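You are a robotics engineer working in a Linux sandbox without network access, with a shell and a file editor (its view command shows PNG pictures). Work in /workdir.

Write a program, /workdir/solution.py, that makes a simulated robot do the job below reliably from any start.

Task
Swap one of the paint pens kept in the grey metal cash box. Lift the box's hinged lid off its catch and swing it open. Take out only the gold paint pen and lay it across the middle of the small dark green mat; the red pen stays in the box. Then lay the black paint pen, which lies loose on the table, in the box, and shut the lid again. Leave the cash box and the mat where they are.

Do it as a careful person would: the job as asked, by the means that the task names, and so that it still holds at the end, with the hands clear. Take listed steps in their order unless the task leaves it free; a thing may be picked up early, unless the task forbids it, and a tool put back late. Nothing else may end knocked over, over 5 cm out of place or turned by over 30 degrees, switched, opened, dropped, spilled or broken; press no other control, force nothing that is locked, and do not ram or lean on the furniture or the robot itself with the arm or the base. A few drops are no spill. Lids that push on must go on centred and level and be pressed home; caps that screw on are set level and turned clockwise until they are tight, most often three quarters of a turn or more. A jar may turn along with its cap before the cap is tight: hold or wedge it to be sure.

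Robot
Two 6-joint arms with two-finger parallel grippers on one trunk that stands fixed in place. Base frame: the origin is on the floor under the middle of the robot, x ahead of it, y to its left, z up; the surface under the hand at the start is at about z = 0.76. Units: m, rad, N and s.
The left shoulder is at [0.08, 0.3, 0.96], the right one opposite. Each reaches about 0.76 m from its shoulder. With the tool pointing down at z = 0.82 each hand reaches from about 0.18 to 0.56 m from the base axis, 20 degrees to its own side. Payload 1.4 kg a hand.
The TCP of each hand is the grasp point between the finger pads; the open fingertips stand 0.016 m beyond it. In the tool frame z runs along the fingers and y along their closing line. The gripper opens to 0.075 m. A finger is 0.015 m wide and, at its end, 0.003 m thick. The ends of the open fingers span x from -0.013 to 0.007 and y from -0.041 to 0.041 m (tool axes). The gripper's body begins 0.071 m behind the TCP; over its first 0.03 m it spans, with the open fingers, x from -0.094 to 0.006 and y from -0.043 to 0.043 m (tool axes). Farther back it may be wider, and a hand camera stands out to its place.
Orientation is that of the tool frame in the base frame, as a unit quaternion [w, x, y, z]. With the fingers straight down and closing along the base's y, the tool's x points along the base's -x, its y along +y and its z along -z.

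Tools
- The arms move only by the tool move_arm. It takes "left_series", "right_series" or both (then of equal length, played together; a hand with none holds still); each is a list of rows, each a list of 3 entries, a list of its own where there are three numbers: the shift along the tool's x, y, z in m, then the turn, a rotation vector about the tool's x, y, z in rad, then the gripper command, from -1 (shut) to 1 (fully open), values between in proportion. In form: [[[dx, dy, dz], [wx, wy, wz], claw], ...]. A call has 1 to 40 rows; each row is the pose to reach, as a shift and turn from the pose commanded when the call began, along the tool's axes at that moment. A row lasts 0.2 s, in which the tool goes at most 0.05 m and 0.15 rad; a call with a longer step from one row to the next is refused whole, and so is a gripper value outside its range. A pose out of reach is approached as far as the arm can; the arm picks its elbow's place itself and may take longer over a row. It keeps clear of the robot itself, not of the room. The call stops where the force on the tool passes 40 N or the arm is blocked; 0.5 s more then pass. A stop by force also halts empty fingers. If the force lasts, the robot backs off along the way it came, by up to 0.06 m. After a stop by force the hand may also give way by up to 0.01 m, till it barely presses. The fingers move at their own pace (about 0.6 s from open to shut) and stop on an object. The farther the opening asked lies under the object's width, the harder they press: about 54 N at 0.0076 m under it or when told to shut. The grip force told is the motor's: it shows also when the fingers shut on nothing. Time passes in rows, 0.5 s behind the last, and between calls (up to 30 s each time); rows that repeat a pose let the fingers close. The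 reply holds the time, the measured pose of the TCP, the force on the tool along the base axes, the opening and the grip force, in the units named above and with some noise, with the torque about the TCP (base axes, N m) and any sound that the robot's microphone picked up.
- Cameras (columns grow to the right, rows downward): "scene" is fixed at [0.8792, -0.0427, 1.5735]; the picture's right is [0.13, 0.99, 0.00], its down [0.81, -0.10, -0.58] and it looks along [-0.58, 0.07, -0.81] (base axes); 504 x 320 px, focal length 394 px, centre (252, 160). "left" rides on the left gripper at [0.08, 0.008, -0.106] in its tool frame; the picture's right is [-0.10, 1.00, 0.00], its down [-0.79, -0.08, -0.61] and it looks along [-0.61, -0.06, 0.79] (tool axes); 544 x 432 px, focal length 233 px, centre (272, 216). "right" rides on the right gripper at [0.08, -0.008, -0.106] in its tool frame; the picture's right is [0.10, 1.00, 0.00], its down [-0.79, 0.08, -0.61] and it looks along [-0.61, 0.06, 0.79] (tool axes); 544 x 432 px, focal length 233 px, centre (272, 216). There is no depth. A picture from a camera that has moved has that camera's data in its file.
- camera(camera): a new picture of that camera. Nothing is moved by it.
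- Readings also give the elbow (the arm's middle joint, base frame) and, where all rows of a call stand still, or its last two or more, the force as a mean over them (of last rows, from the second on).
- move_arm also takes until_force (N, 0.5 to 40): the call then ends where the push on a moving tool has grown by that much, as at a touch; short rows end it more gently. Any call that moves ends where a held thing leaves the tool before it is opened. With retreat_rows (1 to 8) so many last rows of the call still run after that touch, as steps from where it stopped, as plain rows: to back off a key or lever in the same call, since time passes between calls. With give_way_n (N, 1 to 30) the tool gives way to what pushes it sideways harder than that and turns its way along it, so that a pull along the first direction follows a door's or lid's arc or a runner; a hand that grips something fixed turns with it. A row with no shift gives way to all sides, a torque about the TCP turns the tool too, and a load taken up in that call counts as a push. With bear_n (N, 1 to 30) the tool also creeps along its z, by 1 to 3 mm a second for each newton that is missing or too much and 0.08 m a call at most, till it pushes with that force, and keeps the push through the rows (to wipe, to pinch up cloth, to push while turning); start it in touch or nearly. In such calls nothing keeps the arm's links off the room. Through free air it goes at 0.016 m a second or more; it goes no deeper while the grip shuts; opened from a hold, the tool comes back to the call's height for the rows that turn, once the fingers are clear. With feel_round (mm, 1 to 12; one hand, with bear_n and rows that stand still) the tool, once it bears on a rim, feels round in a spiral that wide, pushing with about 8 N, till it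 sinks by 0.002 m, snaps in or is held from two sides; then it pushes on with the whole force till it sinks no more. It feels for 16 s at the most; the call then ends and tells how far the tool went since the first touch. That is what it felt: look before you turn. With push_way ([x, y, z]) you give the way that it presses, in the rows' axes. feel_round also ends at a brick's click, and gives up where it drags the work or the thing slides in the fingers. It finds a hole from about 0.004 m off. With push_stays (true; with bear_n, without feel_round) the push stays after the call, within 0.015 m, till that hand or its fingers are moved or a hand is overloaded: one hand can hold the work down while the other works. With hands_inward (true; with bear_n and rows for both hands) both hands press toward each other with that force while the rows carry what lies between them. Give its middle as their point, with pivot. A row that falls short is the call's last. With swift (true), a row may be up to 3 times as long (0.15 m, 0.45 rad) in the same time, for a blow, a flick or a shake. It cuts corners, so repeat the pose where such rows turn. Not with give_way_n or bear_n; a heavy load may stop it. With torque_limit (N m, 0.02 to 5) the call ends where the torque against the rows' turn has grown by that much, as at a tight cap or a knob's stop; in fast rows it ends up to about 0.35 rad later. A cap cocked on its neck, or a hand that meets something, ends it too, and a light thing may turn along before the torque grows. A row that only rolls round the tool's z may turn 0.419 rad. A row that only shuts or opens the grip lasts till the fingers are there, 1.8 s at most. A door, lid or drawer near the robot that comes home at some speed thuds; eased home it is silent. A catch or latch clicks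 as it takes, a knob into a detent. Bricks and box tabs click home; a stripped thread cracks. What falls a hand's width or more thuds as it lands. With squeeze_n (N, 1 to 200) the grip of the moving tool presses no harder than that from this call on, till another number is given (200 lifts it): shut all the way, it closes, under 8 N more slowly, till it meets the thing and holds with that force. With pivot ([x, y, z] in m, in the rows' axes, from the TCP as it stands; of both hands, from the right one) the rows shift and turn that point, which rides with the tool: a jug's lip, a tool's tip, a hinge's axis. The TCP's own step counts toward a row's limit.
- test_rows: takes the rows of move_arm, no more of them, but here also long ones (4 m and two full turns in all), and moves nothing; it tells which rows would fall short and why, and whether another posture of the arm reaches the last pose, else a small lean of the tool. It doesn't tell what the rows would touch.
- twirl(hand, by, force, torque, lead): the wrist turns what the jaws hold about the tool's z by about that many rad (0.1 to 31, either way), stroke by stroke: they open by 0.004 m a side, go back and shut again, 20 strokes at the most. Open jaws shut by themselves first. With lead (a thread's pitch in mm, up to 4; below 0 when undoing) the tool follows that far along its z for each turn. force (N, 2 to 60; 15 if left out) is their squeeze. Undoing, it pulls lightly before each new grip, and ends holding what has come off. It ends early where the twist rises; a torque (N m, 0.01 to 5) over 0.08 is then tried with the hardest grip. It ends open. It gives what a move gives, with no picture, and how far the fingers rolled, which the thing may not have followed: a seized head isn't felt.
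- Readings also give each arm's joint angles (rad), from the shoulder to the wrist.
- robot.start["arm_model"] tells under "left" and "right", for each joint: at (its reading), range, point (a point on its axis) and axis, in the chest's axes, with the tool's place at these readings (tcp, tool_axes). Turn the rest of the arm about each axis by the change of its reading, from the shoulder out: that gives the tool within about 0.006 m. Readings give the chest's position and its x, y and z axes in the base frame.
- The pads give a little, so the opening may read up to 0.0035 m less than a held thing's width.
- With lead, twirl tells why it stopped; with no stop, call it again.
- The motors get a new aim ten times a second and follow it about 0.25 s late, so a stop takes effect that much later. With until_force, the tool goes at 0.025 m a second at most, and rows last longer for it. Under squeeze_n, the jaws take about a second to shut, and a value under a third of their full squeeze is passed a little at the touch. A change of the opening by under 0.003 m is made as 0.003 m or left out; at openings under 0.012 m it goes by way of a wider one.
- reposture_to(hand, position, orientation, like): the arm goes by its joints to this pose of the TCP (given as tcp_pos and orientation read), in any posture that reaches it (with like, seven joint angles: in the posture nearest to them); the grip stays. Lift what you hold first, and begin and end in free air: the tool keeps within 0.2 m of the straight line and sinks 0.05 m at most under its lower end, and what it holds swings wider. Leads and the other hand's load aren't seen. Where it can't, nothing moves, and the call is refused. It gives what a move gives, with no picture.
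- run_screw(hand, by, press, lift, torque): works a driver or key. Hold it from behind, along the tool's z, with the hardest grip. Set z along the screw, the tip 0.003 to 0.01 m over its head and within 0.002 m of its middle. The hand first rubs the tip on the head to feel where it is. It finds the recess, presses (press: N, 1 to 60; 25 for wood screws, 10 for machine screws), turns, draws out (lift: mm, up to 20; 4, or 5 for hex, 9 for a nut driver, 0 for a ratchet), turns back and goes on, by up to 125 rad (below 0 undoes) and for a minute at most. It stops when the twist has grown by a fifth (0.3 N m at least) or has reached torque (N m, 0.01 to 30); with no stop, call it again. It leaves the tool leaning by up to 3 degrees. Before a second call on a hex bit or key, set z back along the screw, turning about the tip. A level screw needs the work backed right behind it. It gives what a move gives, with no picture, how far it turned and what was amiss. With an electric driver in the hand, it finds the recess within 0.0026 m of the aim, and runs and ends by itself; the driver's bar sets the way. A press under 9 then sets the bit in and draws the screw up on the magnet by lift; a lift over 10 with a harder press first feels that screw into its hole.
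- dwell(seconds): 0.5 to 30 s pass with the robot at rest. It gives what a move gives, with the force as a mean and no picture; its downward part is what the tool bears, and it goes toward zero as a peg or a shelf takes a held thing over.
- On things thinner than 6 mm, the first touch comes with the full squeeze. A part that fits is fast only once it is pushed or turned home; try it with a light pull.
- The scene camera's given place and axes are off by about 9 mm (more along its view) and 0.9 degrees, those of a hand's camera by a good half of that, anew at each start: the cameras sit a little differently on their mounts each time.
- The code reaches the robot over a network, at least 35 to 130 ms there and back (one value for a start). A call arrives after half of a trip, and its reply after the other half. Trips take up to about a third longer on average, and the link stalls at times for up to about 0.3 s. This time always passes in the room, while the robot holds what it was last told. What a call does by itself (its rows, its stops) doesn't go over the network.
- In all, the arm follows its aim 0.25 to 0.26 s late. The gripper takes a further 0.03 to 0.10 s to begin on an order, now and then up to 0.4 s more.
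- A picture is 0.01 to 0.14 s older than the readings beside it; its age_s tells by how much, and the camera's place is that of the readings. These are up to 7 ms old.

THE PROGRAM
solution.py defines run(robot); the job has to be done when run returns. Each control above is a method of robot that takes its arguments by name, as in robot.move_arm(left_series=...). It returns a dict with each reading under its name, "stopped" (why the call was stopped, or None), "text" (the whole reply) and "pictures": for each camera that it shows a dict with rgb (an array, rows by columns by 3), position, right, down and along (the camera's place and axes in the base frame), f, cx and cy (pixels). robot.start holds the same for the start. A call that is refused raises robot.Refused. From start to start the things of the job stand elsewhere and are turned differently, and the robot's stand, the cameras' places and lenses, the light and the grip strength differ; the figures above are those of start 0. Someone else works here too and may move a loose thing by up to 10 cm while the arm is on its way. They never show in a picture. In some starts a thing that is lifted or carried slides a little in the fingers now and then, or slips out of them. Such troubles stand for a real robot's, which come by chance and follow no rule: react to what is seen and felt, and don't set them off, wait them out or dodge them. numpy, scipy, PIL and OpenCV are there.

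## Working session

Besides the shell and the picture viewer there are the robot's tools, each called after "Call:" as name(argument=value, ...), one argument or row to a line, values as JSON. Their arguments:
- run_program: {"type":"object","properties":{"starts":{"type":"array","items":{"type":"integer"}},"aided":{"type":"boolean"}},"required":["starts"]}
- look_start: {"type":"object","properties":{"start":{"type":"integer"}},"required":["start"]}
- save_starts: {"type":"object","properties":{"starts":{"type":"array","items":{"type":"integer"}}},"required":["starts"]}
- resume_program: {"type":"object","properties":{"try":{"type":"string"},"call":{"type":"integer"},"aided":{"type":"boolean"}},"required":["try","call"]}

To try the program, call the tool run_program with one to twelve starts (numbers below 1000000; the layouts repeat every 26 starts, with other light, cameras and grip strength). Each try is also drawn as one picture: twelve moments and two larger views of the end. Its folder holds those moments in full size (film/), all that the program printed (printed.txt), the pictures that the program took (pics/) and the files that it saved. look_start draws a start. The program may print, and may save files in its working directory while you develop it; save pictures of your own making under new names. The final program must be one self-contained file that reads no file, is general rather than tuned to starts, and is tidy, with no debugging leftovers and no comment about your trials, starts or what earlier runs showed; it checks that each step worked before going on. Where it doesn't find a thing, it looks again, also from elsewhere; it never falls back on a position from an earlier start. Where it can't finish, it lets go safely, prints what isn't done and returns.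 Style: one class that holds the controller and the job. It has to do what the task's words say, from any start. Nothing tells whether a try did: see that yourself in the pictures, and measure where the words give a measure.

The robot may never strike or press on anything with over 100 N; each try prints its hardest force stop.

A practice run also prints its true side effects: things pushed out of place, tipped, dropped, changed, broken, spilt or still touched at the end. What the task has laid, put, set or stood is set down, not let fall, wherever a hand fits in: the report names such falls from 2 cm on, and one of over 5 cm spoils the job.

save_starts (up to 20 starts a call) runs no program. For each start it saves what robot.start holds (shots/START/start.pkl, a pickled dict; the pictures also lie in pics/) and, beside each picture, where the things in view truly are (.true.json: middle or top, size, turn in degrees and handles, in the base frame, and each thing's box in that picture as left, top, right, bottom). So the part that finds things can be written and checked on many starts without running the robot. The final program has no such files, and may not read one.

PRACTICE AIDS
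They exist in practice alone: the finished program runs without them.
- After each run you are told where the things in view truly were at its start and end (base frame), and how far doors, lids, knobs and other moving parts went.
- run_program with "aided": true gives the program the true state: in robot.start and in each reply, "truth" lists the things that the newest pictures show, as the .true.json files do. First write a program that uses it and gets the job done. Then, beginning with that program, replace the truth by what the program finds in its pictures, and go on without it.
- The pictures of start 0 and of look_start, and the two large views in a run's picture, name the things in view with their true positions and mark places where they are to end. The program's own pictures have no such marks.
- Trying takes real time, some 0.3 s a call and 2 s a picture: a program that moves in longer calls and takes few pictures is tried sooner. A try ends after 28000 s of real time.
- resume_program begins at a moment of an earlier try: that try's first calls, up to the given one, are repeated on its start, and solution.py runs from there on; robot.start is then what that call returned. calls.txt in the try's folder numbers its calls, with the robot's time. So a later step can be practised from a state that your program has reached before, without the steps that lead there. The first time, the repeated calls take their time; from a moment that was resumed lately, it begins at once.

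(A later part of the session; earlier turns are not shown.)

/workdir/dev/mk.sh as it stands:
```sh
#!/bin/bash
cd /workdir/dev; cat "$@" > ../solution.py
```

```bash
cd /workdir; ls; ls src; ls runs | tail -20; wc -l src/*.py; cat src/mk.sh
```

```text
__pycache__
dev
mont.py
pics
runs
shots
solution.py
src
start0
tab.py
z.py
00_head.py
02_vision.py
05_class.py
10_motion.py
20_sight.py
30_catch.py
40_lid.py
50_pens.py
60_job.py
dev.py
emb.py
mk.sh
off.py
old_40_lid_handle.txt
state.txt
t1.py
t10.py
t11.py
t2.py
t3.py
t4.py
t5.py
t6.py
t7.py
t8.py
t9.py
042_start25
042_start9
043_start10
044_start10
045_start10
046_start25
047_start10
047_start18
047_start25
048_start18
048_start23
048_start25
048_start26
048_start36
048_start7
049_start10
050_start1
050_start18
050_start20
050_start25
   98 src/00_head.py
  151 src/02_vision.py
   17 src/05_class.py
  137 src/10_motion.py
  143 src/20_sight.py
  116 src/30_catch.py
   78 src/40_lid.py
  211 src/50_pens.py
   86 src/60_job.py
   68 src/dev.py
    7 src/emb.py
   10 src/off.py
    6 src/t1.py
    5 src/t10.py
    2 src/t11.py
   23 src/t2.py
   19 src/t3.py
    5 src/t4.py
   23 src/t5.py
   27 src/t6.py
    6 src/t7.py
   19 src/t8.py
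    6 src/t9.py
 1263 total
#!/bin/bash
cd /workdir/src; cat [0-9][0-9]_*.py dev.py "$@" > ../solution.py; python -m py_compile ../solution.py
```

```bash
cd /workdir/src; cat 00_head.py 02_vision.py
```

```text
"""Swap the gold paint pen in the cash box for the black one on the table."""
from contextlib import suppress

import cv2
import numpy as np
from scipy.optimize import least_squares
from scipy.spatial.transform import Rotation

HANDS = ("left", "right")
JOINTS = [0, 1, 3, 4, 5, 6]                               # the readings that are real joints
STIFFNESS = np.array([80.0, 80, 80, 10, 10, 10])          # N m / rad
FRICTION = np.array([0.4, 1.0, 1.1, 0.13, 0.1, 0.1])      # N m
ELBOW = 3
BEFORE_BOX = [0.2, 0.8, 0, 1.9, -0.5, 0.5, 0.8]           # postures that seed the inverse kinematics
BEHIND_BOX = [0, 1, 0, 1.4, 1, 0.7, 1.4]
BEHIND_LID = [0.1, 0, 0, 2.2, 0, 1, -0.3]
OVER_TABLE = [0.4, 0.8, 0, 1.4, 1, 1.5, 0.4]
SHOULDER = np.array([0.08, -0.3, 0.96])                   # the right one
UP = np.array([0.0, 0.0, 1.0])
DOWN = np.diag([-1.0, 1.0, -1.0])
TIP = np.array([-0.003, 0.0, 0.016])                      # between the fingertips, tool frame
HEEL = np.array([0.004, -0.0375, 0.016])                  # corner of the right hand's lower finger
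TABLE = 0.76
WALL = 0.084                                              # the cash box's half width
HINGE = np.array([0.0, 0.086, 0.054])                     # in the box's frame
LEVER_X = -0.013                                          # where along the lip the finger levers
LID_DEPTH = 0.024                                         # from the lid's rim to its ceiling
PROPPED = 11                                              # degrees that the lid is open on the finger

PEN = 0.138                                               # a paint pen's length
PEN_LEVEL = TABLE + 0.008                                 # the height of a lying pen's axis
PEN_GAP = 0.042                                           # the opening in which a pen is taken
LOOSE_GAP = 0.026                                         # and that in which it is let go
TILTS = range(0, 35, 5)                                   # degrees that the hand may lean to reach it
STUB = 0.03                                               # how much of a held pen sticks out behind
CARRY = TABLE + 0.095                                     # the fingertips' height over the box's walls
BENCH = np.array([0.45, -0.1, PEN_LEVEL])                 # the middle of where things may lie
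VANTAGES = [(0.36, -0.14), (0.36, -0.32), (0.5, -0.3), (0.5, -0.14)]


def turn(axis, degrees):
    return Rotation.from_euler(axis, degrees, degrees=True).as_matrix()


def rotvec(matrix):
    return Rotation.from_matrix(matrix).as_rotvec()


def rotmat(vector):
    return Rotation.from_rotvec(vector).as_matrix()


def pointing(azimuth, tilt, roll=0.0):
    """Fingers down, tilted toward the azimuth, then rolled about that direction."""
    return turn("z", azimuth) @ turn("x", roll) @ turn("y", -tilt) @ DOWN


def azimuth_of(vector):
    return np.degrees(np.arctan2(vector[1], vector[0]))


def heading(axes):
    """The azimuth of a hand that points down."""
    return azimuth_of(axes[:, 1]) - 90


def angle_between(first, second):
    return abs((first - second + 180) % 360 - 180)


def alike(first, second, distance):
    """Whether two poses differ by less than this distance and by a small turn."""
    return (np.linalg.norm(first[0] - second[0]) < distance
            and np.linalg.norm(rotvec(first[1] @ second[1].T)) < 0.25)


def claw_for(gap):
    return float(np.clip(gap / 0.0375 - 1, -1, 1))


def foot_on(ends, point):
    """The point of the line through two ends that lies nearest to this one."""
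    along = ends[1] - ends[0]
    return ends[0] + along * ((point - ends[0]) @ along) / (along @ along)


def distance_to(ends, points):
    """How far points lie from the stretch between two ends, seen from above."""
    along, rays = (ends[1] - ends[0])[:2], (points - ends[0])[..., :2]
    share = np.clip(rays @ along / (along @ along), 0, 1)
    return np.linalg.norm(rays - share[..., None] * along, axis=-1)


def placed(point, axes, offset=TIP):
    """The TCP pose that puts a point of the tool at a point of the room."""
    return np.asarray(point, float) - axes @ offset, axes


def block(length, width, corner, levels):
    """The corner points of a rounded block, from levels of (height, inset)."""
    return np.array([[sx * (length / 2 - inset - dx), sy * (width / 2 - inset - dy), z]
                     for z, inset in levels for sx in (-1, 1) for sy in (-1, 1)
                     for dx, dy in ((0, corner), (0.3 * corner, 0.3 * corner), (corner, 0))])


SHUT_BOX = block(0.247, 0.168, 0.008, [(0, 0.007), (0.054, 0), (0.072, 0.001), (0.08, 0.008)])
OPEN_BOX = block(0.247, 0.168, 0.008, [(0, 0.007), (0.053, 0)])
MAT = block(0.08, 0.05, 0, [(0.002, 0)])
PLATE = np.array([[x, y, z] for x in (-0.094, 0.008) for y in (-0.075, 0.075) for z in (-0.062, -0.1)])


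def finger(gap, side):
    """Points along the edges of one finger, in the tool frame."""
    return np.array([[x, side * (gap / 2 + y), TIP[2] - up] for up in np.arange(0, 0.085, 0.006)
                     for x, y in ((0.007, 0), (0.007, 0.003 + 0.4 * up), (-0.007 - 0.75 * up, 0))])


def project(view, points):
    rays = points - view["position"]
    scale = view["f"] / np.maximum(rays @ view["along"], 0.01)
    return np.stack([view["cx"] - 0.5 + scale * (rays @ view["right"]),
                     view["cy"] - 0.5 + scale * (rays @ view["down"])], -1)


def sample(image, pixels):
    return cv2.remap(image, np.float32(pixels), None, cv2.INTER_LINEAR, borderValue=np.nan)


def tints(view):
    """The logarithms of red, green and blue against those of the table."""
    image = cv2.GaussianBlur(np.float32(view["rgb"]), (0, 0), 0.7) + 6
    low, high = np.percentile(image[..., 1], [80, 95])
    table = np.median(image[(image[..., 1] >= low) & (image[..., 1] <= high)], axis=0)
    return np.moveaxis(np.log(image / table), 2, 0)


def unhidden(view, image):
    return np.float32(np.where(view.get("hidden", False), np.nan, image))


def evidence(view, colour):
    """For each pixel, from -1 to 1, whether it has this colour."""
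    red, green, blue = tints(view)
    if colour == "grey":
        score = np.clip((blue - red - 0.12 * green - 0.085) / 0.05, -1, 1) * np.clip(green / 0.3 + 4.5, 0, 1)
    elif colour == "green":
        score = (green - red - 0.15) / 0.12
    elif colour == "gold":
        score = np.minimum(green - blue - 0.35, red - green + 0.05) / 0.15
    elif colour == "red":
        score = (red - green - 0.55) / 0.2
    else:
        against = cv2.morphologyEx(green, cv2.MORPH_BLACKHAT, np.ones((31, 31)))
        score = np.min([-green - 1.1, against - 0.45, 0.6 - 2 * abs(green - red)], axis=0) / 0.2
    return unhidden(view, np.clip(score, -1, 1))


def from_above(view, score, centre, reach, pitch):
    """The score as it lies on the level plane through the centre, and the points of that plane."""
    steps = np.arange(-reach, reach, pitch)
    points = centre + np.stack(np.meshgrid(steps, steps, [0.0]), -1)[:, :, 0]
    return np.nan_to_num(sample(score, project(view, points))), points


def best_patch(view, score, centre, reach, length, width):
    """The rectangle near the centre that stands out most: its contrast, middle and yaw."""
    pitch = min(width / 6, length / 25)
    plan, points = from_above(view, score, centre, reach + length / 2, pitch)
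    steps = pitch * np.arange(-round(0.7 * length / pitch), round(0.7 * length / pitch) + 1)
    x, y = np.meshgrid(steps, steps)
    near = np.linalg.norm(points - centre, axis=2) < reach
    best = (-np.inf,)
    for yaw in range(-90, 90, 5):
        c, s = np.cos(np.radians(yaw)), np.sin(np.radians(yaw))
        beyond = np.maximum(abs(c * x + s * y) - length / 2, abs(c * y - s * x) - width / 2)
        inside, around = beyond < 0, (beyond > 0.002) & (beyond < 0.002 + 0.1 * length)
        match = cv2.filter2D(plan, -1, np.float32(inside / inside.sum() - around / around.sum()) / 2)
        spot = np.unravel_index(np.argmax(np.where(near, match, -1)), match.shape)
        best = max(best, (match[spot], yaw, spot))
    return best[0], points[best[2]], best[1]


def fit_outline(view, solid, centre, yaw, steps):
    """Shift and turn a solid on the table until its outline lies on edges: contrast, centre, yaw."""
    red, green, blue = tints(view)
    shade = unhidden(view, 3 * (blue - red) - green)
    centre = np.r_[centre[:2], TABLE]
    for step in steps:
        corners = solid @ turn("z", yaw).T
        hull = cv2.convexHull(np.float32(project(view, centre + corners)), returnPoints=False)[:, 0]
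        rim, inward = [], []
        for a, b in zip(corners[hull], np.roll(corners[hull], -1, 0)):
            du, dv = project(view, centre + b) - project(view, centre + a)
            count = round(np.linalg.norm(b - a) / 0.005)
            rim += [a + (b - a) * (i + 0.5) / count for i in range(count)]
            inward += [np.array([-dv, du]) / np.hypot(du, dv)] * count
        width = max(step * view["f"] / np.linalg.norm(centre - view["position"]), 1.0)
        soft = cv2.GaussianBlur(shade, (2 * round(width) + 1,) * 2, 0.6 * width)
        shifts = step * np.stack(np.meshgrid(range(-6, 7), range(-6, 7), [0]), -1).reshape(-1, 1, 3)
        best = (-np.inf,)
        for swing in np.degrees(step * np.arange(-4, 5) / np.abs(solid).max()):
            pixels = project(view, centre + shifts + rim @ turn("z", swing).T)
            inner, outer = (sample(soft, pixels + side * width * np.array(inward)) for side in (1, -1))
            contrast = np.tanh(np.nan_to_num(inner - outer) / 0.5).mean(1)
            best = max(best, (contrast.max(), swing, np.argmax(contrast)))
        centre, yaw = centre + shifts[best[2], 0], yaw + best[1]
    return best[0], centre, yaw


def find_box(view, centre, reach):
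    """The shut cash box's centre and yaw."""
    contrast, middle, yaw = best_patch(view, evidence(view, "grey"), np.r_[centre[:2], TABLE + 0.075],
                                       reach, 0.25, 0.17)
    return fit_outline(view, SHUT_BOX, middle, yaw, (0.005, 0.002))[1:] if contrast > 0.25 else None


def find_mat(view, centre, reach):
    """The two ends of the mat's short middle line."""
    pen = cv2.dilate(np.uint8(evidence(view, "gold") > 0), np.ones((7, 7))) > 0
    view = {**view, "hidden": pen | view.get("hidden", False)}
    contrast, middle, yaw = best_patch(view, evidence(view, "green"), np.r_[centre[:2], TABLE],
                                       reach, 0.08, 0.05)
    if contrast < 0.25:
        return None
    _, middle, yaw = fit_outline(view, MAT, middle, yaw, (0.002, 0.001))
    return middle + np.outer([-0.025, 0.025], turn("z", yaw)[:, 1])


def find_pen(view, colour, centre, reach):
    """The two ends of what shows of a pen near the centre, the one nearer the camera first."""
    score = evidence(view, colour)
    contrast, middle, yaw = best_patch(view, score, centre, reach, PEN, 0.012)
    if contrast < 0.3:
        return None
    plan, points = from_above(view, score, middle, 0.7 * PEN, 0.001)
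    along = turn("z", yaw)[:, 0]
    for _ in range(2):
        band = np.abs((points - middle) @ np.cross(UP, along)) < 0.01
        pieces = cv2.morphologyEx(np.uint8(band & (plan > 0)), cv2.MORPH_CLOSE, np.ones((7, 7)))
        count, labels, stats, _ = cv2.connectedComponentsWithStats(pieces)
        if count < 2:
            return None
        body = points[labels == 1 + np.argmax(stats[1:, cv2.CC_STAT_AREA])]
        middle = body.mean(0)
        along = np.linalg.svd(body - middle, full_matrices=False)[2][0]
    ends = middle + np.outer(np.percentile((body - middle) @ along, [0.2, 99.8]), along)
    return ends[np.argsort(np.linalg.norm(ends - view["position"], axis=1))]
```

```bash
cd /workdir/src; cat 05_class.py 10_motion.py 20_sight.py
```

```text
class PenSwap:
    def __init__(self, robot):
        self.robot = robot
        self.now = robot.start
        self.model = robot.start["arm_model"]
        self.aim = {hand: self.pose(hand) for hand in HANDS}
        self.claw = {hand: 1.0 for hand in HANDS}
        self.rest = {hand: placed([0.3, side * 0.34, TABLE + 0.16], DOWN) for hand, side in zip(HANDS, (1, -1))}
        self.mount = np.zeros(3)                          # correction of the right camera's place
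        self.skew = np.zeros(3)                           # correction of the scene camera's place
        self.box_centre, self.box_axes = None, None
        self.tray = None                                  # the open box as the right camera sees it
        self.front, self.rear = None, None                # where the hands clamp the box
        self.seen = {}                                    # the ends of each pen and of the mat
        self.tilt, self.stub = 0, STUB                    # how the pen is held
        self.clicked = False

    # ------------------------------------------------------------------ kinematics

    def pose(self, hand):
        w, x, y, z = self.now[hand + "_orientation"]
        return np.array(self.now[hand + "_tcp_pos"]), Rotation.from_quat([x, y, z, w]).as_matrix()

    def point(self, hand, offset=TIP):
        position, axes = self.pose(hand)
        return position + axes @ offset

    def angles(self, hand):
        return np.array(self.now[hand + "_joint angles"])

    def gap(self, hand):
        return self.now[hand + "_finger_gap"]

    def forward(self, hand, angles):
        """TCP position, tool axes and Jacobian at these joint angles."""
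        arm = self.model[hand]
        axes, shift, lines = np.eye(3), np.zeros(3), []
        for j in JOINTS:
            axis, centre = np.array(arm["axis"][j]), np.array(arm["point"][j])
            axis /= np.linalg.norm(axis)
            lines.append((axes @ axis, axes @ centre + shift))
            step = rotmat(axis * (angles[j] - arm["at"][j]))
            shift, axes = shift + axes @ (centre - step @ centre), axes @ step
        tcp = axes @ arm["tcp"] + shift
        jacobian = np.array([np.r_[np.cross(a, tcp - c), a] for a, c in lines]).T
        return tcp + self.now["chest position"], axes @ np.transpose(arm["tool_axes"]), jacobian

    def inverse(self, hand, pose, seed=None):
        """Joint angles for a pose and their least distance from a limit (-1 if out of reach)."""
        angles = self.angles(hand) if seed is None else np.array(seed, float)
        low, high = np.transpose(self.model[hand]["range"])
        for _ in range(40):
            position, axes, jacobian = self.forward(hand, angles)
            error = np.r_[pose[0] - position, rotvec(pose[1] @ axes.T)]
            if np.abs(error).max() < 2e-4:
                return angles, np.minimum(angles - low, high - angles)[JOINTS].min()
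            step = np.linalg.solve(jacobian.T @ jacobian + 1e-4 * np.eye(6), jacobian.T @ error)
            angles[JOINTS] += step * min(1.0, 0.4 / np.abs(step).max())
            angles = np.clip(angles, low, high)
        return angles, -1.0

    def reaches(self, hand, pose, seed):
        angles, margin = self.inverse(hand, pose, seed)
        return margin > 0.15 and angles[ELBOW] > 0.6

    def reachable(self, hand, poses, seed):
        """The first of these poses that the arm reaches with room to spare."""
        for pose in poses:
            if self.reaches(hand, pose, seed):
                return pose
        raise RuntimeError(f"a place is out of the {hand} arm's reach")

    def pushing(self, hand, point, axes, force, offset=TIP):
        """The command under which the soft arm pushes with this force at this point."""
        position = placed(point, axes, offset)[0]
        angles = self.inverse(hand, (position, axes))[0]
        before, before_axes, jacobian = self.forward(hand, angles)
        angles[JOINTS] += jacobian.T @ np.r_[force, np.cross(axes @ offset, force)] / STIFFNESS
        after, after_axes, _ = self.forward(hand, angles)
        return position + after - before, after_axes @ before_axes.T @ axes

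    # ------------------------------------------------------------------ motion

    def play(self, paths, **options):
        """Run lists of poses; false if the robot stopped or cut the call short."""
        for first in range(0, max(map(len, paths.values())), 40):
            series = {}
            for hand, path in paths.items():
                origin, axes = self.aim[hand]
                series[hand + "_series"] = [
                    [(axes.T @ (p - origin)).tolist(), rotvec(axes.T @ r).tolist(), self.claw[hand]]
                    for p, r in path[first:first + 40]]
            self.now = self.robot.move_arm(**series, **options)
            self.clicked |= "click" in self.now["text"]
            cut = self.now["stopped"] or any(
                words in self.now["text"] for words in ("out of reach", "would meet"))
            for hand, path in paths.items():
                self.aim[hand] = self.pose(hand) if cut else path[first:first + 40][-1]
            if cut:
                return False
        return True

    def glide(self, *stations, step=0.04, swing=0.13, hold=0, **options):
        """Move the commands of one hand or both along straight lines from station to station."""
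        paths = {hand: [self.aim[hand]] for hand in stations[0]}
        for goals in stations:
            starts = {hand: paths[hand][-1] for hand in goals}
            moves = {hand: (p - starts[hand][0], rotvec(starts[hand][1].T @ r))
                     for hand, (p, r) in goals.items()}
            rows = max(int(max(np.linalg.norm(d) / step, np.linalg.norm(w) / swing)) + 1
                       for d, w in moves.values())
            for hand, (d, w) in moves.items():
                paths[hand] += [(starts[hand][0] + s * d, starts[hand][1] @ rotmat(s * w))
                                for s in np.arange(1, rows + 1) / rows]
        return self.play({hand: path[1:] + path[-1:] * hold for hand, path in paths.items()}, **options)

    def travel(self, goals, seeds=None):
        """Move through free air with all joints turning evenly, which keeps them in range."""
        ends = {}
        for hand, goal in goals.items():
            start = self.inverse(hand, self.aim[hand])[0]
            end, margin = self.inverse(hand, goal, (seeds or {}).get(hand, start))
            if margin < 0:
                raise RuntimeError(f"a pose is out of the {hand} arm's reach")
            ends[hand] = start, end
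        rows = 1
        while True:
            paths = {hand: [self.forward(hand, a + (b - a) * i / rows)[:2] for i in range(rows + 1)]
                     for hand, (a, b) in ends.items()}
            worst = max(max(np.linalg.norm(q - p) / 0.045, np.linalg.norm(rotvec(r.T @ s)) / 0.14)
                        for path in paths.values() for (p, r), (q, s) in zip(path, path[1:]))
            if worst <= 1:
                return self.play({hand: path[1:] for hand, path in paths.items()})
            rows = max(rows + 1, int(rows * worst))

    def leading(self, hand, goal, gain=0.8):
        """The command for a pose nearby that takes up how far the arm now trails its command."""
        (position, axes), (aim, aim_axes) = self.pose(hand), self.aim[hand]
        return aim + gain * (goal[0] - position), rotmat(gain * rotvec(goal[1] @ axes.T)) @ aim_axes

    def settle(self, goals, tolerance):
        """Glide to poses in free air and take up what the joints' friction leaves over."""
        self.glide(goals)
        for _ in range(4):
            nudges = {hand: self.leading(hand, goal) for hand, goal in goals.items()
                      if tolerance < np.linalg.norm(goal[0] - self.pose(hand)[0]) < 0.025}
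            if not nudges:
                break
            self.glide(nudges)

    def set_gap(self, hand, gap, **options):
        self.claw[hand] = claw_for(gap)
        self.play({hand: [self.aim[hand]] * 3}, **options)

    # ------------------------------------------------------------------ sight

    def picture(self, camera):
        return dict(self.robot.camera(camera=camera)["pictures"][camera])

    def scene_view(self):
        view = self.picture("scene")
        view["position"] = view["position"] + self.skew
        return view

    def hand_view(self):
        """A picture from the right hand, its camera's place corrected and the gripper masked."""
        view = self.picture("right")
        position, axes = self.pose("right")
        view["position"] = view["position"] + axes @ self.mount
        hidden = np.zeros(view["rgb"].shape[:2], np.uint8)
        for part in (finger(self.gap("right"), -1), finger(self.gap("right"), 1), PLATE):
            cv2.fillConvexPoly(hidden, cv2.convexHull(np.int32(project(view, position + part @ axes.T))), 1)
        view["hidden"] = cv2.dilate(hidden, np.ones((7, 7))) > 0
        return view

    def fit_mount(self, view, dark):
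        """Correct the right camera's place by where the open fingertips show; true if they fit."""
        position, axes = self.pose("right")
        tips = position + np.array([[0.003, -0.039, TIP[2]], [0.003, 0.039, TIP[2]]]) @ axes.T
        labels = cv2.connectedComponents(np.uint8(dark))[1]
        shown = []
        for u, v in np.int32(project(view, tips)):
            window = labels[v - 30:v + 45, u - 30:u + 30]
            if not window[-5:].any():
                return False
            rows, columns = np.nonzero(window == 1 + np.bincount(window[-5:].ravel())[1:].argmax())
            shown.append([u - 30 + columns[rows < rows.min() + 3].mean(), v - 30.5 + rows.min()])
        fit = least_squares(lambda shift: (project(view, tips - axes @ shift) - shown).ravel(), np.zeros(3))
        if np.abs(fit.fun).max() > 2 or np.linalg.norm(fit.x) > 0.035:
            return False
        self.mount = fit.x
        return True

    def sight_fingers(self):
        """Draw the hands back, and tell the right fingers from the changing ground behind them."""
        dark = tints(self.robot.start["pictures"]["right"])[1] < -1.1
        for shift in ([0, 0, 0], [0.05, 0.08, 0], [0.1, -0.04, 0]):
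            self.glide({**self.rest, "right": (self.rest["right"][0] + shift, DOWN)})
            view = self.picture("right")
            dark &= tints(view)[1] < -1.1
            if self.fit_mount(view, dark):
                return

    def hover(self, point, axes):
        """Bring the right fingertips to a point, passing over the box's walls on the way."""
        here, goal = self.point("right"), placed(point, axes)
        stations = [goal]
        if np.linalg.norm((point - here)[:2]) > 0.03 or np.linalg.norm(rotvec(axes @ self.aim["right"][1].T)) > 0.3:
            if here[2] < CARRY - 0.02:
                position, upright = self.aim["right"]
                if not self.glide({"right": (position + (CARRY - here[2]) * UP, upright)}):
                    return False
            if point[2] < CARRY:
                stations.insert(0, placed([*point[:2], CARRY], axes))
        return self.glide(*[{"right": station} for station in stations])

    def vantage(self, point, height):
        """The most upright pose of the right hand in which its camera sees round a point."""
        return self.reachable("right", [
            placed([point[0] - 0.003 * (tilt - 5), point[1], TABLE + height], pointing(0, tilt, tilt / 3))
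            for tilt in range(0, 50, 5)], OVER_TABLE)

    def look_at(self, point, height=0.12):
        self.claw["right"] = 1.0 if not self.holding() else self.claw["right"]
        position, axes = self.vantage(point, height)
        self.hover(position + axes @ TIP, axes)
        return self.hand_view()

    def locate_box(self):
        """Find the shut box from afar, then place it from close above."""
        afar = find_box(self.picture("scene"), BENCH + [0, 0.15, 0], 0.3)
        guesses = [] if afar is None else [afar[0]]
        guesses += [np.array([0.48, y, TABLE]) for y in (0.0, 0.12)]
        for guess in guesses:
            for _ in range(3):
                near = find_box(self.look_at(guess + [-0.05, -0.02, 0], 0.145), guess, 0.13)
                if near is None:
                    break
                moved, (guess, yaw) = np.linalg.norm(near[0] - guess), near
                if moved < 0.03:
                    if afar is not None and np.linalg.norm(guess - afar[0]) < 0.06 and abs(yaw - afar[1]) < 8:
                        self.skew, yaw = guess - afar[0], afar[1]
                    self.box_centre, self.box_axes = guess, turn("z", yaw)
                    return
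        raise RuntimeError("the cash box is not to be seen")

    def spot(self, thing, view, centre, reach):
        """Look for a pen or the mat in one picture, and note where it is."""
        centre = np.r_[centre[:2], PEN_LEVEL]
        ends = find_mat(view, centre, reach) if thing == "mat" else find_pen(view, thing, centre, reach)
        if ends is not None:
            self.seen[thing] = ends
        return ends is not None

    def middle(self, thing):
        return self.seen[thing].mean(0)

    def look_into_box(self):
        """Place the open box and the red pen as the right camera sees them; gives the picture."""
        view = self.look_at(self.on_box(-0.04, -0.02, 0))
        if self.spot("red", view, self.box_centre, 0.1):
            _, centre, yaw = fit_outline(view, OPEN_BOX, self.box_centre,
                                         azimuth_of(self.box_axes[:, 0]), (0.004, 0.002))
            self.tray = centre, turn("z", yaw)
        return view

    def in_tray(self, points, margin=0.0):
        x, y, _ = np.abs((points - self.tray[0]) @ self.tray[1]).T
        return np.all((x < 0.121 + margin) & (y < 0.081 + margin))

    def confirm(self, thing):
        """Look from above at where a thing was seen last; gives the picture if it shows there."""
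        for _ in range(3):
            guess = self.middle(thing)
            view = self.look_into_box() if self.in_tray(guess) else self.look_at(guess)
            if not self.spot(thing, view, guess, 0.14):
                return None
            if np.linalg.norm(self.middle(thing) - guess) < 0.04:
                break
        return view

    def survey(self, thing):
        """Find a thing where it was, else anywhere; gives a picture of it from above."""
        looks = [self.scene_view, self.look_into_box]
        looks += [lambda place=place: self.look_at(place, 0.18) for place in VANTAGES]
        looks += [lambda: self.hover(self.rest["right"][0], DOWN) and self.scene_view()]
        view = self.confirm(thing) if thing in self.seen else None
        for look in looks:
            if view is not None:
                break
            wide = look()
            if wide and self.spot(thing, wide, BENCH, 0.33):
                view = self.confirm(thing)
        if view is None:
            raise RuntimeError(f"the {thing}{' pen' * (thing != 'mat')} is not to be seen")
        return view
```

```bash
cd /workdir/src; cat 30_catch.py 40_lid.py
```

```text
    # ------------------------------------------------------------------ the catch

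    def on_box(self, x, y, z):
        """A point given in the box's frame: x along it, y from the lock to the hinge, z up."""
        return self.box_centre + self.box_axes @ [x, y, z]

    def in_box(self, point):
        return self.box_axes.T @ (point - self.box_centre)

    def blade(self, roll):
        """Right hand facing the lock, one edge of its lower finger raised by roll degrees."""
        roll, pitch, skew = np.radians([roll, 15 + 0.45 * roll, 11])
        edge = np.array([np.sqrt(np.cos(roll) ** 2 - np.sin(skew) ** 2), -np.sin(skew), np.sin(roll)])
        azimuth = np.arctan2(edge[1], edge[0]) + np.arccos(np.tan(pitch) * edge[2] / np.hypot(*edge[:2]))
        along = np.cos(pitch) * np.array([np.cos(azimuth), np.sin(azimuth), -np.tan(pitch)])
        return self.box_axes @ np.array([-edge, np.cross(along, -edge), along]).T

    def backing(self, point):
        """Left hand behind the box, its open fingers as square to the rear wall as reach allows."""
        poses = [placed(self.on_box(*point), self.box_axes @ pointing(90 + yaw, -54))
                 for yaw in range(0, 25, 4)]
        return self.reachable("left", poses, BEHIND_BOX)

    def clamp(self, *stages):
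        """Squeeze the box between the hands, by stages of (squeeze, lift, roll); gives the contacts."""
        backing = self.backing(self.rear)[1]
        self.glide(*[{"right": self.pushing("right", self.on_box(*self.front), self.blade(roll),
                                            self.box_axes @ [0, squeeze, lift], HEEL),
                      "left": self.pushing("left", self.on_box(*self.rear), backing,
                                           self.box_axes @ [0, -squeeze, -0.14 * squeeze])}
                     for squeeze, lift, roll in stages], step=0.012, swing=0.07)
        self.note(f"clamp {stages[-1]}")
        return self.in_box(self.point("right", HEEL)), self.in_box(self.point("left"))

    def beside_box(self, clearance, height):
        return {"right": placed(self.on_box(LEVER_X, -WALL - clearance, height), self.blade(0), HEEL),
                "left": self.backing([LEVER_X, WALL + clearance, height + 0.004])}

    def close_in(self):
        """Bring the hands to either side of the box, the right finger below the lid's lip."""
        self.claw = {hand: 1.0 for hand in HANDS}
        self.travel(self.beside_box(0.06, 0.11), {"right": BEFORE_BOX, "left": BEHIND_BOX})
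        self.glide(self.beside_box(0.05, 0.04))
        self.settle(self.beside_box(0.035, 0.04), 0.003)
        self.front = np.array([LEVER_X, -WALL - 0.035, 0.04])
        self.rear = np.array([LEVER_X, WALL + 0.035, 0.044])

    def touch_walls(self):
        """Creep in from both sides, too lightly to slide the box, until both hands touch it."""
        for squeeze in (2.8, 5.0):
            for _ in range(16):
                front, rear = self.clamp((squeeze, 0, 0))
                moved = max(front[1] - self.front[1], self.rear[1] - rear[1])
                self.front[1], self.rear[1] = front[1], rear[1]
                if moved < 0.001:
                    break
        if abs(self.rear[1] - self.front[1] - 2 * WALL) > 0.025:
            raise RuntimeError("the hands do not meet the cash box")
        shift = np.array([0, (self.front[1] + self.rear[1]) / 2, 0])
        self.box_centre = self.on_box(*shift)
        self.front, self.rear = self.front - shift, self.rear - shift

    def seat_finger(self):
        """Raise the right finger, just off the wall, until the lip stops it."""
        wall = self.front[1]
        self.front[1] = wall - 0.004
        self.clamp((0, 0, 0))
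        for _ in range(8):
            front, _ = self.clamp((0, 4.5, 0))
            risen, self.front[2] = front[2] - self.front[2], front[2]
            if risen < 0.001:
                break
        self.front[1] = wall

    def lever_catch(self, squeeze):
        """Roll the finger between the wall's top edge and the lip; true if the lid then lifts."""
        wall, back, seat = self.front[1], self.rear[1], self.front[2]
        for share in (0.5, 1.0):
            front, rear = self.clamp((share * squeeze, 3.5, 0))
            flex = (front[1] - self.front[1] + self.rear[1] - rear[1]) / 2
            self.front[1] += flex
            self.rear[1] -= flex
        pressed = front[1]
        front, _ = self.clamp((squeeze, 3, 10), (squeeze, 3, 20))
        if abs(front[2] - seat - 0.002) < 0.009 and front[1] < pressed + 0.008:
            stages, roll = [(0.9 * squeeze, 3, 28), (0.75 * squeeze, 3, 35), (0.6 * squeeze, 3.5, 41)], 41
        else:
            stages, roll = [], 20
            self.front[2] = max(front[2], seat)
        front, _ = self.clamp(*stages, (0.3 * squeeze, 4.5, roll), (1.0, 4.5, roll))
        self.front[1], self.rear[1] = wall, back
        for _ in range(6):
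            if front[2] > seat + 0.02:
                return True
            self.front[2] = front[2]
            front, _ = self.clamp((2.0, 4.5, roll))
        self.front[2] = 0.04
        self.clamp((0, 0, roll))
        self.clamp((0, 0, 0))
        return False

    def release_catch(self):
        """Lift the lid off its catch and prop it on the right finger."""
        self.close_in()
        for squeeze in (15, 20, 25, 25):
            self.touch_walls()
            self.seat_finger()
            wall, seat = self.front[1:]
            if self.lever_catch(squeeze):
                self.front[1:] = wall + 0.012, seat + 0.018
                self.clamp((2.0, 2.5, 25))
                self.front[1:] = wall + 0.018, seat + 0.022
                self.clamp((1.5, 2.5, 5))
                return
        raise RuntimeError("the lid does not come off its catch")

    # ------------------------------------------------------------------ the lid

    def on_lid(self, angle, x, radius, height):
        """A point of the lid, by its distance from the hinge and its height over the rim."""
        return self.on_box(*(HINGE + turn("x", -angle) @ [x, -radius, height]))

    def under_lid(self, angle):
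        """The right hand's pose with its lower finger bearing the lid from inside."""
        share = np.clip((angle - PROPPED) / 30, 0, 1)
        axes = rotmat(self.box_axes @ np.radians([19 * share, 0, 0])) @ self.blade(5)
        return placed(self.on_lid(angle, LEVER_X, 0.152 - 0.006 * share, LID_DEPTH * share ** 2),
                      axes, HEEL)

    def behind_lid(self, angle, away=0.0):
        """The left hand's pose with its shut fingers on the outside of the raised lid."""
        return placed(self.on_lid(angle, -0.02, 0.14, LID_DEPTH + 0.004 + away),
                      self.box_axes @ pointing(-45, 60))

    def sweep(self, hand, pose_at, start, end, pace=3.0):
        angles = np.linspace(start, end, int(abs(end - start) / pace) + 2)[1:]
        self.play({hand: [pose_at(angle) for angle in angles]})
        self.note(f"sweep {hand} {end}")

    def open_lid(self):
        """Push the propped lid over its balance point and ease it onto its stop."""
        self.glide({"left": self.backing([LEVER_X, WALL + 0.03, 0.06])},
                   {"left": self.backing([LEVER_X, WALL + 0.05, 0.12])})
        self.claw["left"] = -0.9
        self.travel({"left": self.behind_lid(97)}, {"left": BEHIND_LID})
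        self.sweep("right", self.under_lid, PROPPED, 89)
        self.sweep("left", self.behind_lid, 97, 116, 2.0)

    def at_handle(self, angle, away=0.0, lift=0.0):
        """The left hand's command at the lid's handle, pulling the lid up with lift newtons."""
        swing = self.box_axes @ turn("x", -angle)
        return self.pushing("left", self.on_lid(angle, 0, HINGE[1], 0.031 + away),
                            swing @ pointing(0, 35), swing @ [0, 0, lift])

    def lower_lid(self):
        """Tip the lid over onto the right finger and let it down on that; gives its angle."""
        self.sweep("left", self.behind_lid, 116, 68, 2.0)
        self.sweep("right", self.under_lid, 64, 22)
        tip, axes = self.in_box(self.point("right", HEEL)), self.box_axes.T @ self.pose("right")[1]
        rim = tip - axes[:, 2] * (tip[1] + 0.077) / axes[1, 2]
        return np.degrees(np.arcsin((rim[2] - HINGE[2]) / 0.17))

    def take_handle(self, angle):
        """Grip the handle of the lowered lid with the left hand; true if it is between the fingers."""
        self.claw["left"] = 0.2
        self.travel({"left": self.at_handle(angle, 0.06)})
        for push in (2.0, 4.0):
            self.settle({"left": self.at_handle(angle, 0.025)}, 0.002)
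            self.glide({"left": self.at_handle(angle, -0.003, -push)}, step=0.01, hold=1)
            self.set_gap("left", 0.005)
            self.note(f"handle {self.gap('left')} {self.now['left_grasp_force']}")
            if 0.006 < self.gap("left") < 0.012:
                return True
            self.set_gap("left", 0.06)
        self.glide({"left": self.at_handle(angle, 0.04)})
        return False

    def shut_lid(self, angle):
        """Take the lowered lid off the right finger, set it on its catch and press it home."""
        if self.take_handle(angle):
            self.sweep("left", lambda a: self.at_handle(a, lift=5.0), angle, angle + 7, 2.0)
            angle += 7
        position, axes = self.pose("right")
        self.glide({"right": (position + self.box_axes @ [0, -0.085, 0.004], axes)}, step=0.02)
        self.sweep("left", lambda a: self.at_handle(a, lift=2.0), angle, 0, 2.0)
        for push in (10.0, 20.0, 32.0):
            pressing = {"left": self.at_handle(0, lift=-push)}
            self.glide(pressing, pressing, pressing, {"left": self.at_handle(0)}, step=0.012)
            if self.clicked:
                break
        self.set_gap("left", 0.04)
        self.glide({"left": self.at_handle(0, 0.05)})
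        self.note("shut")
```

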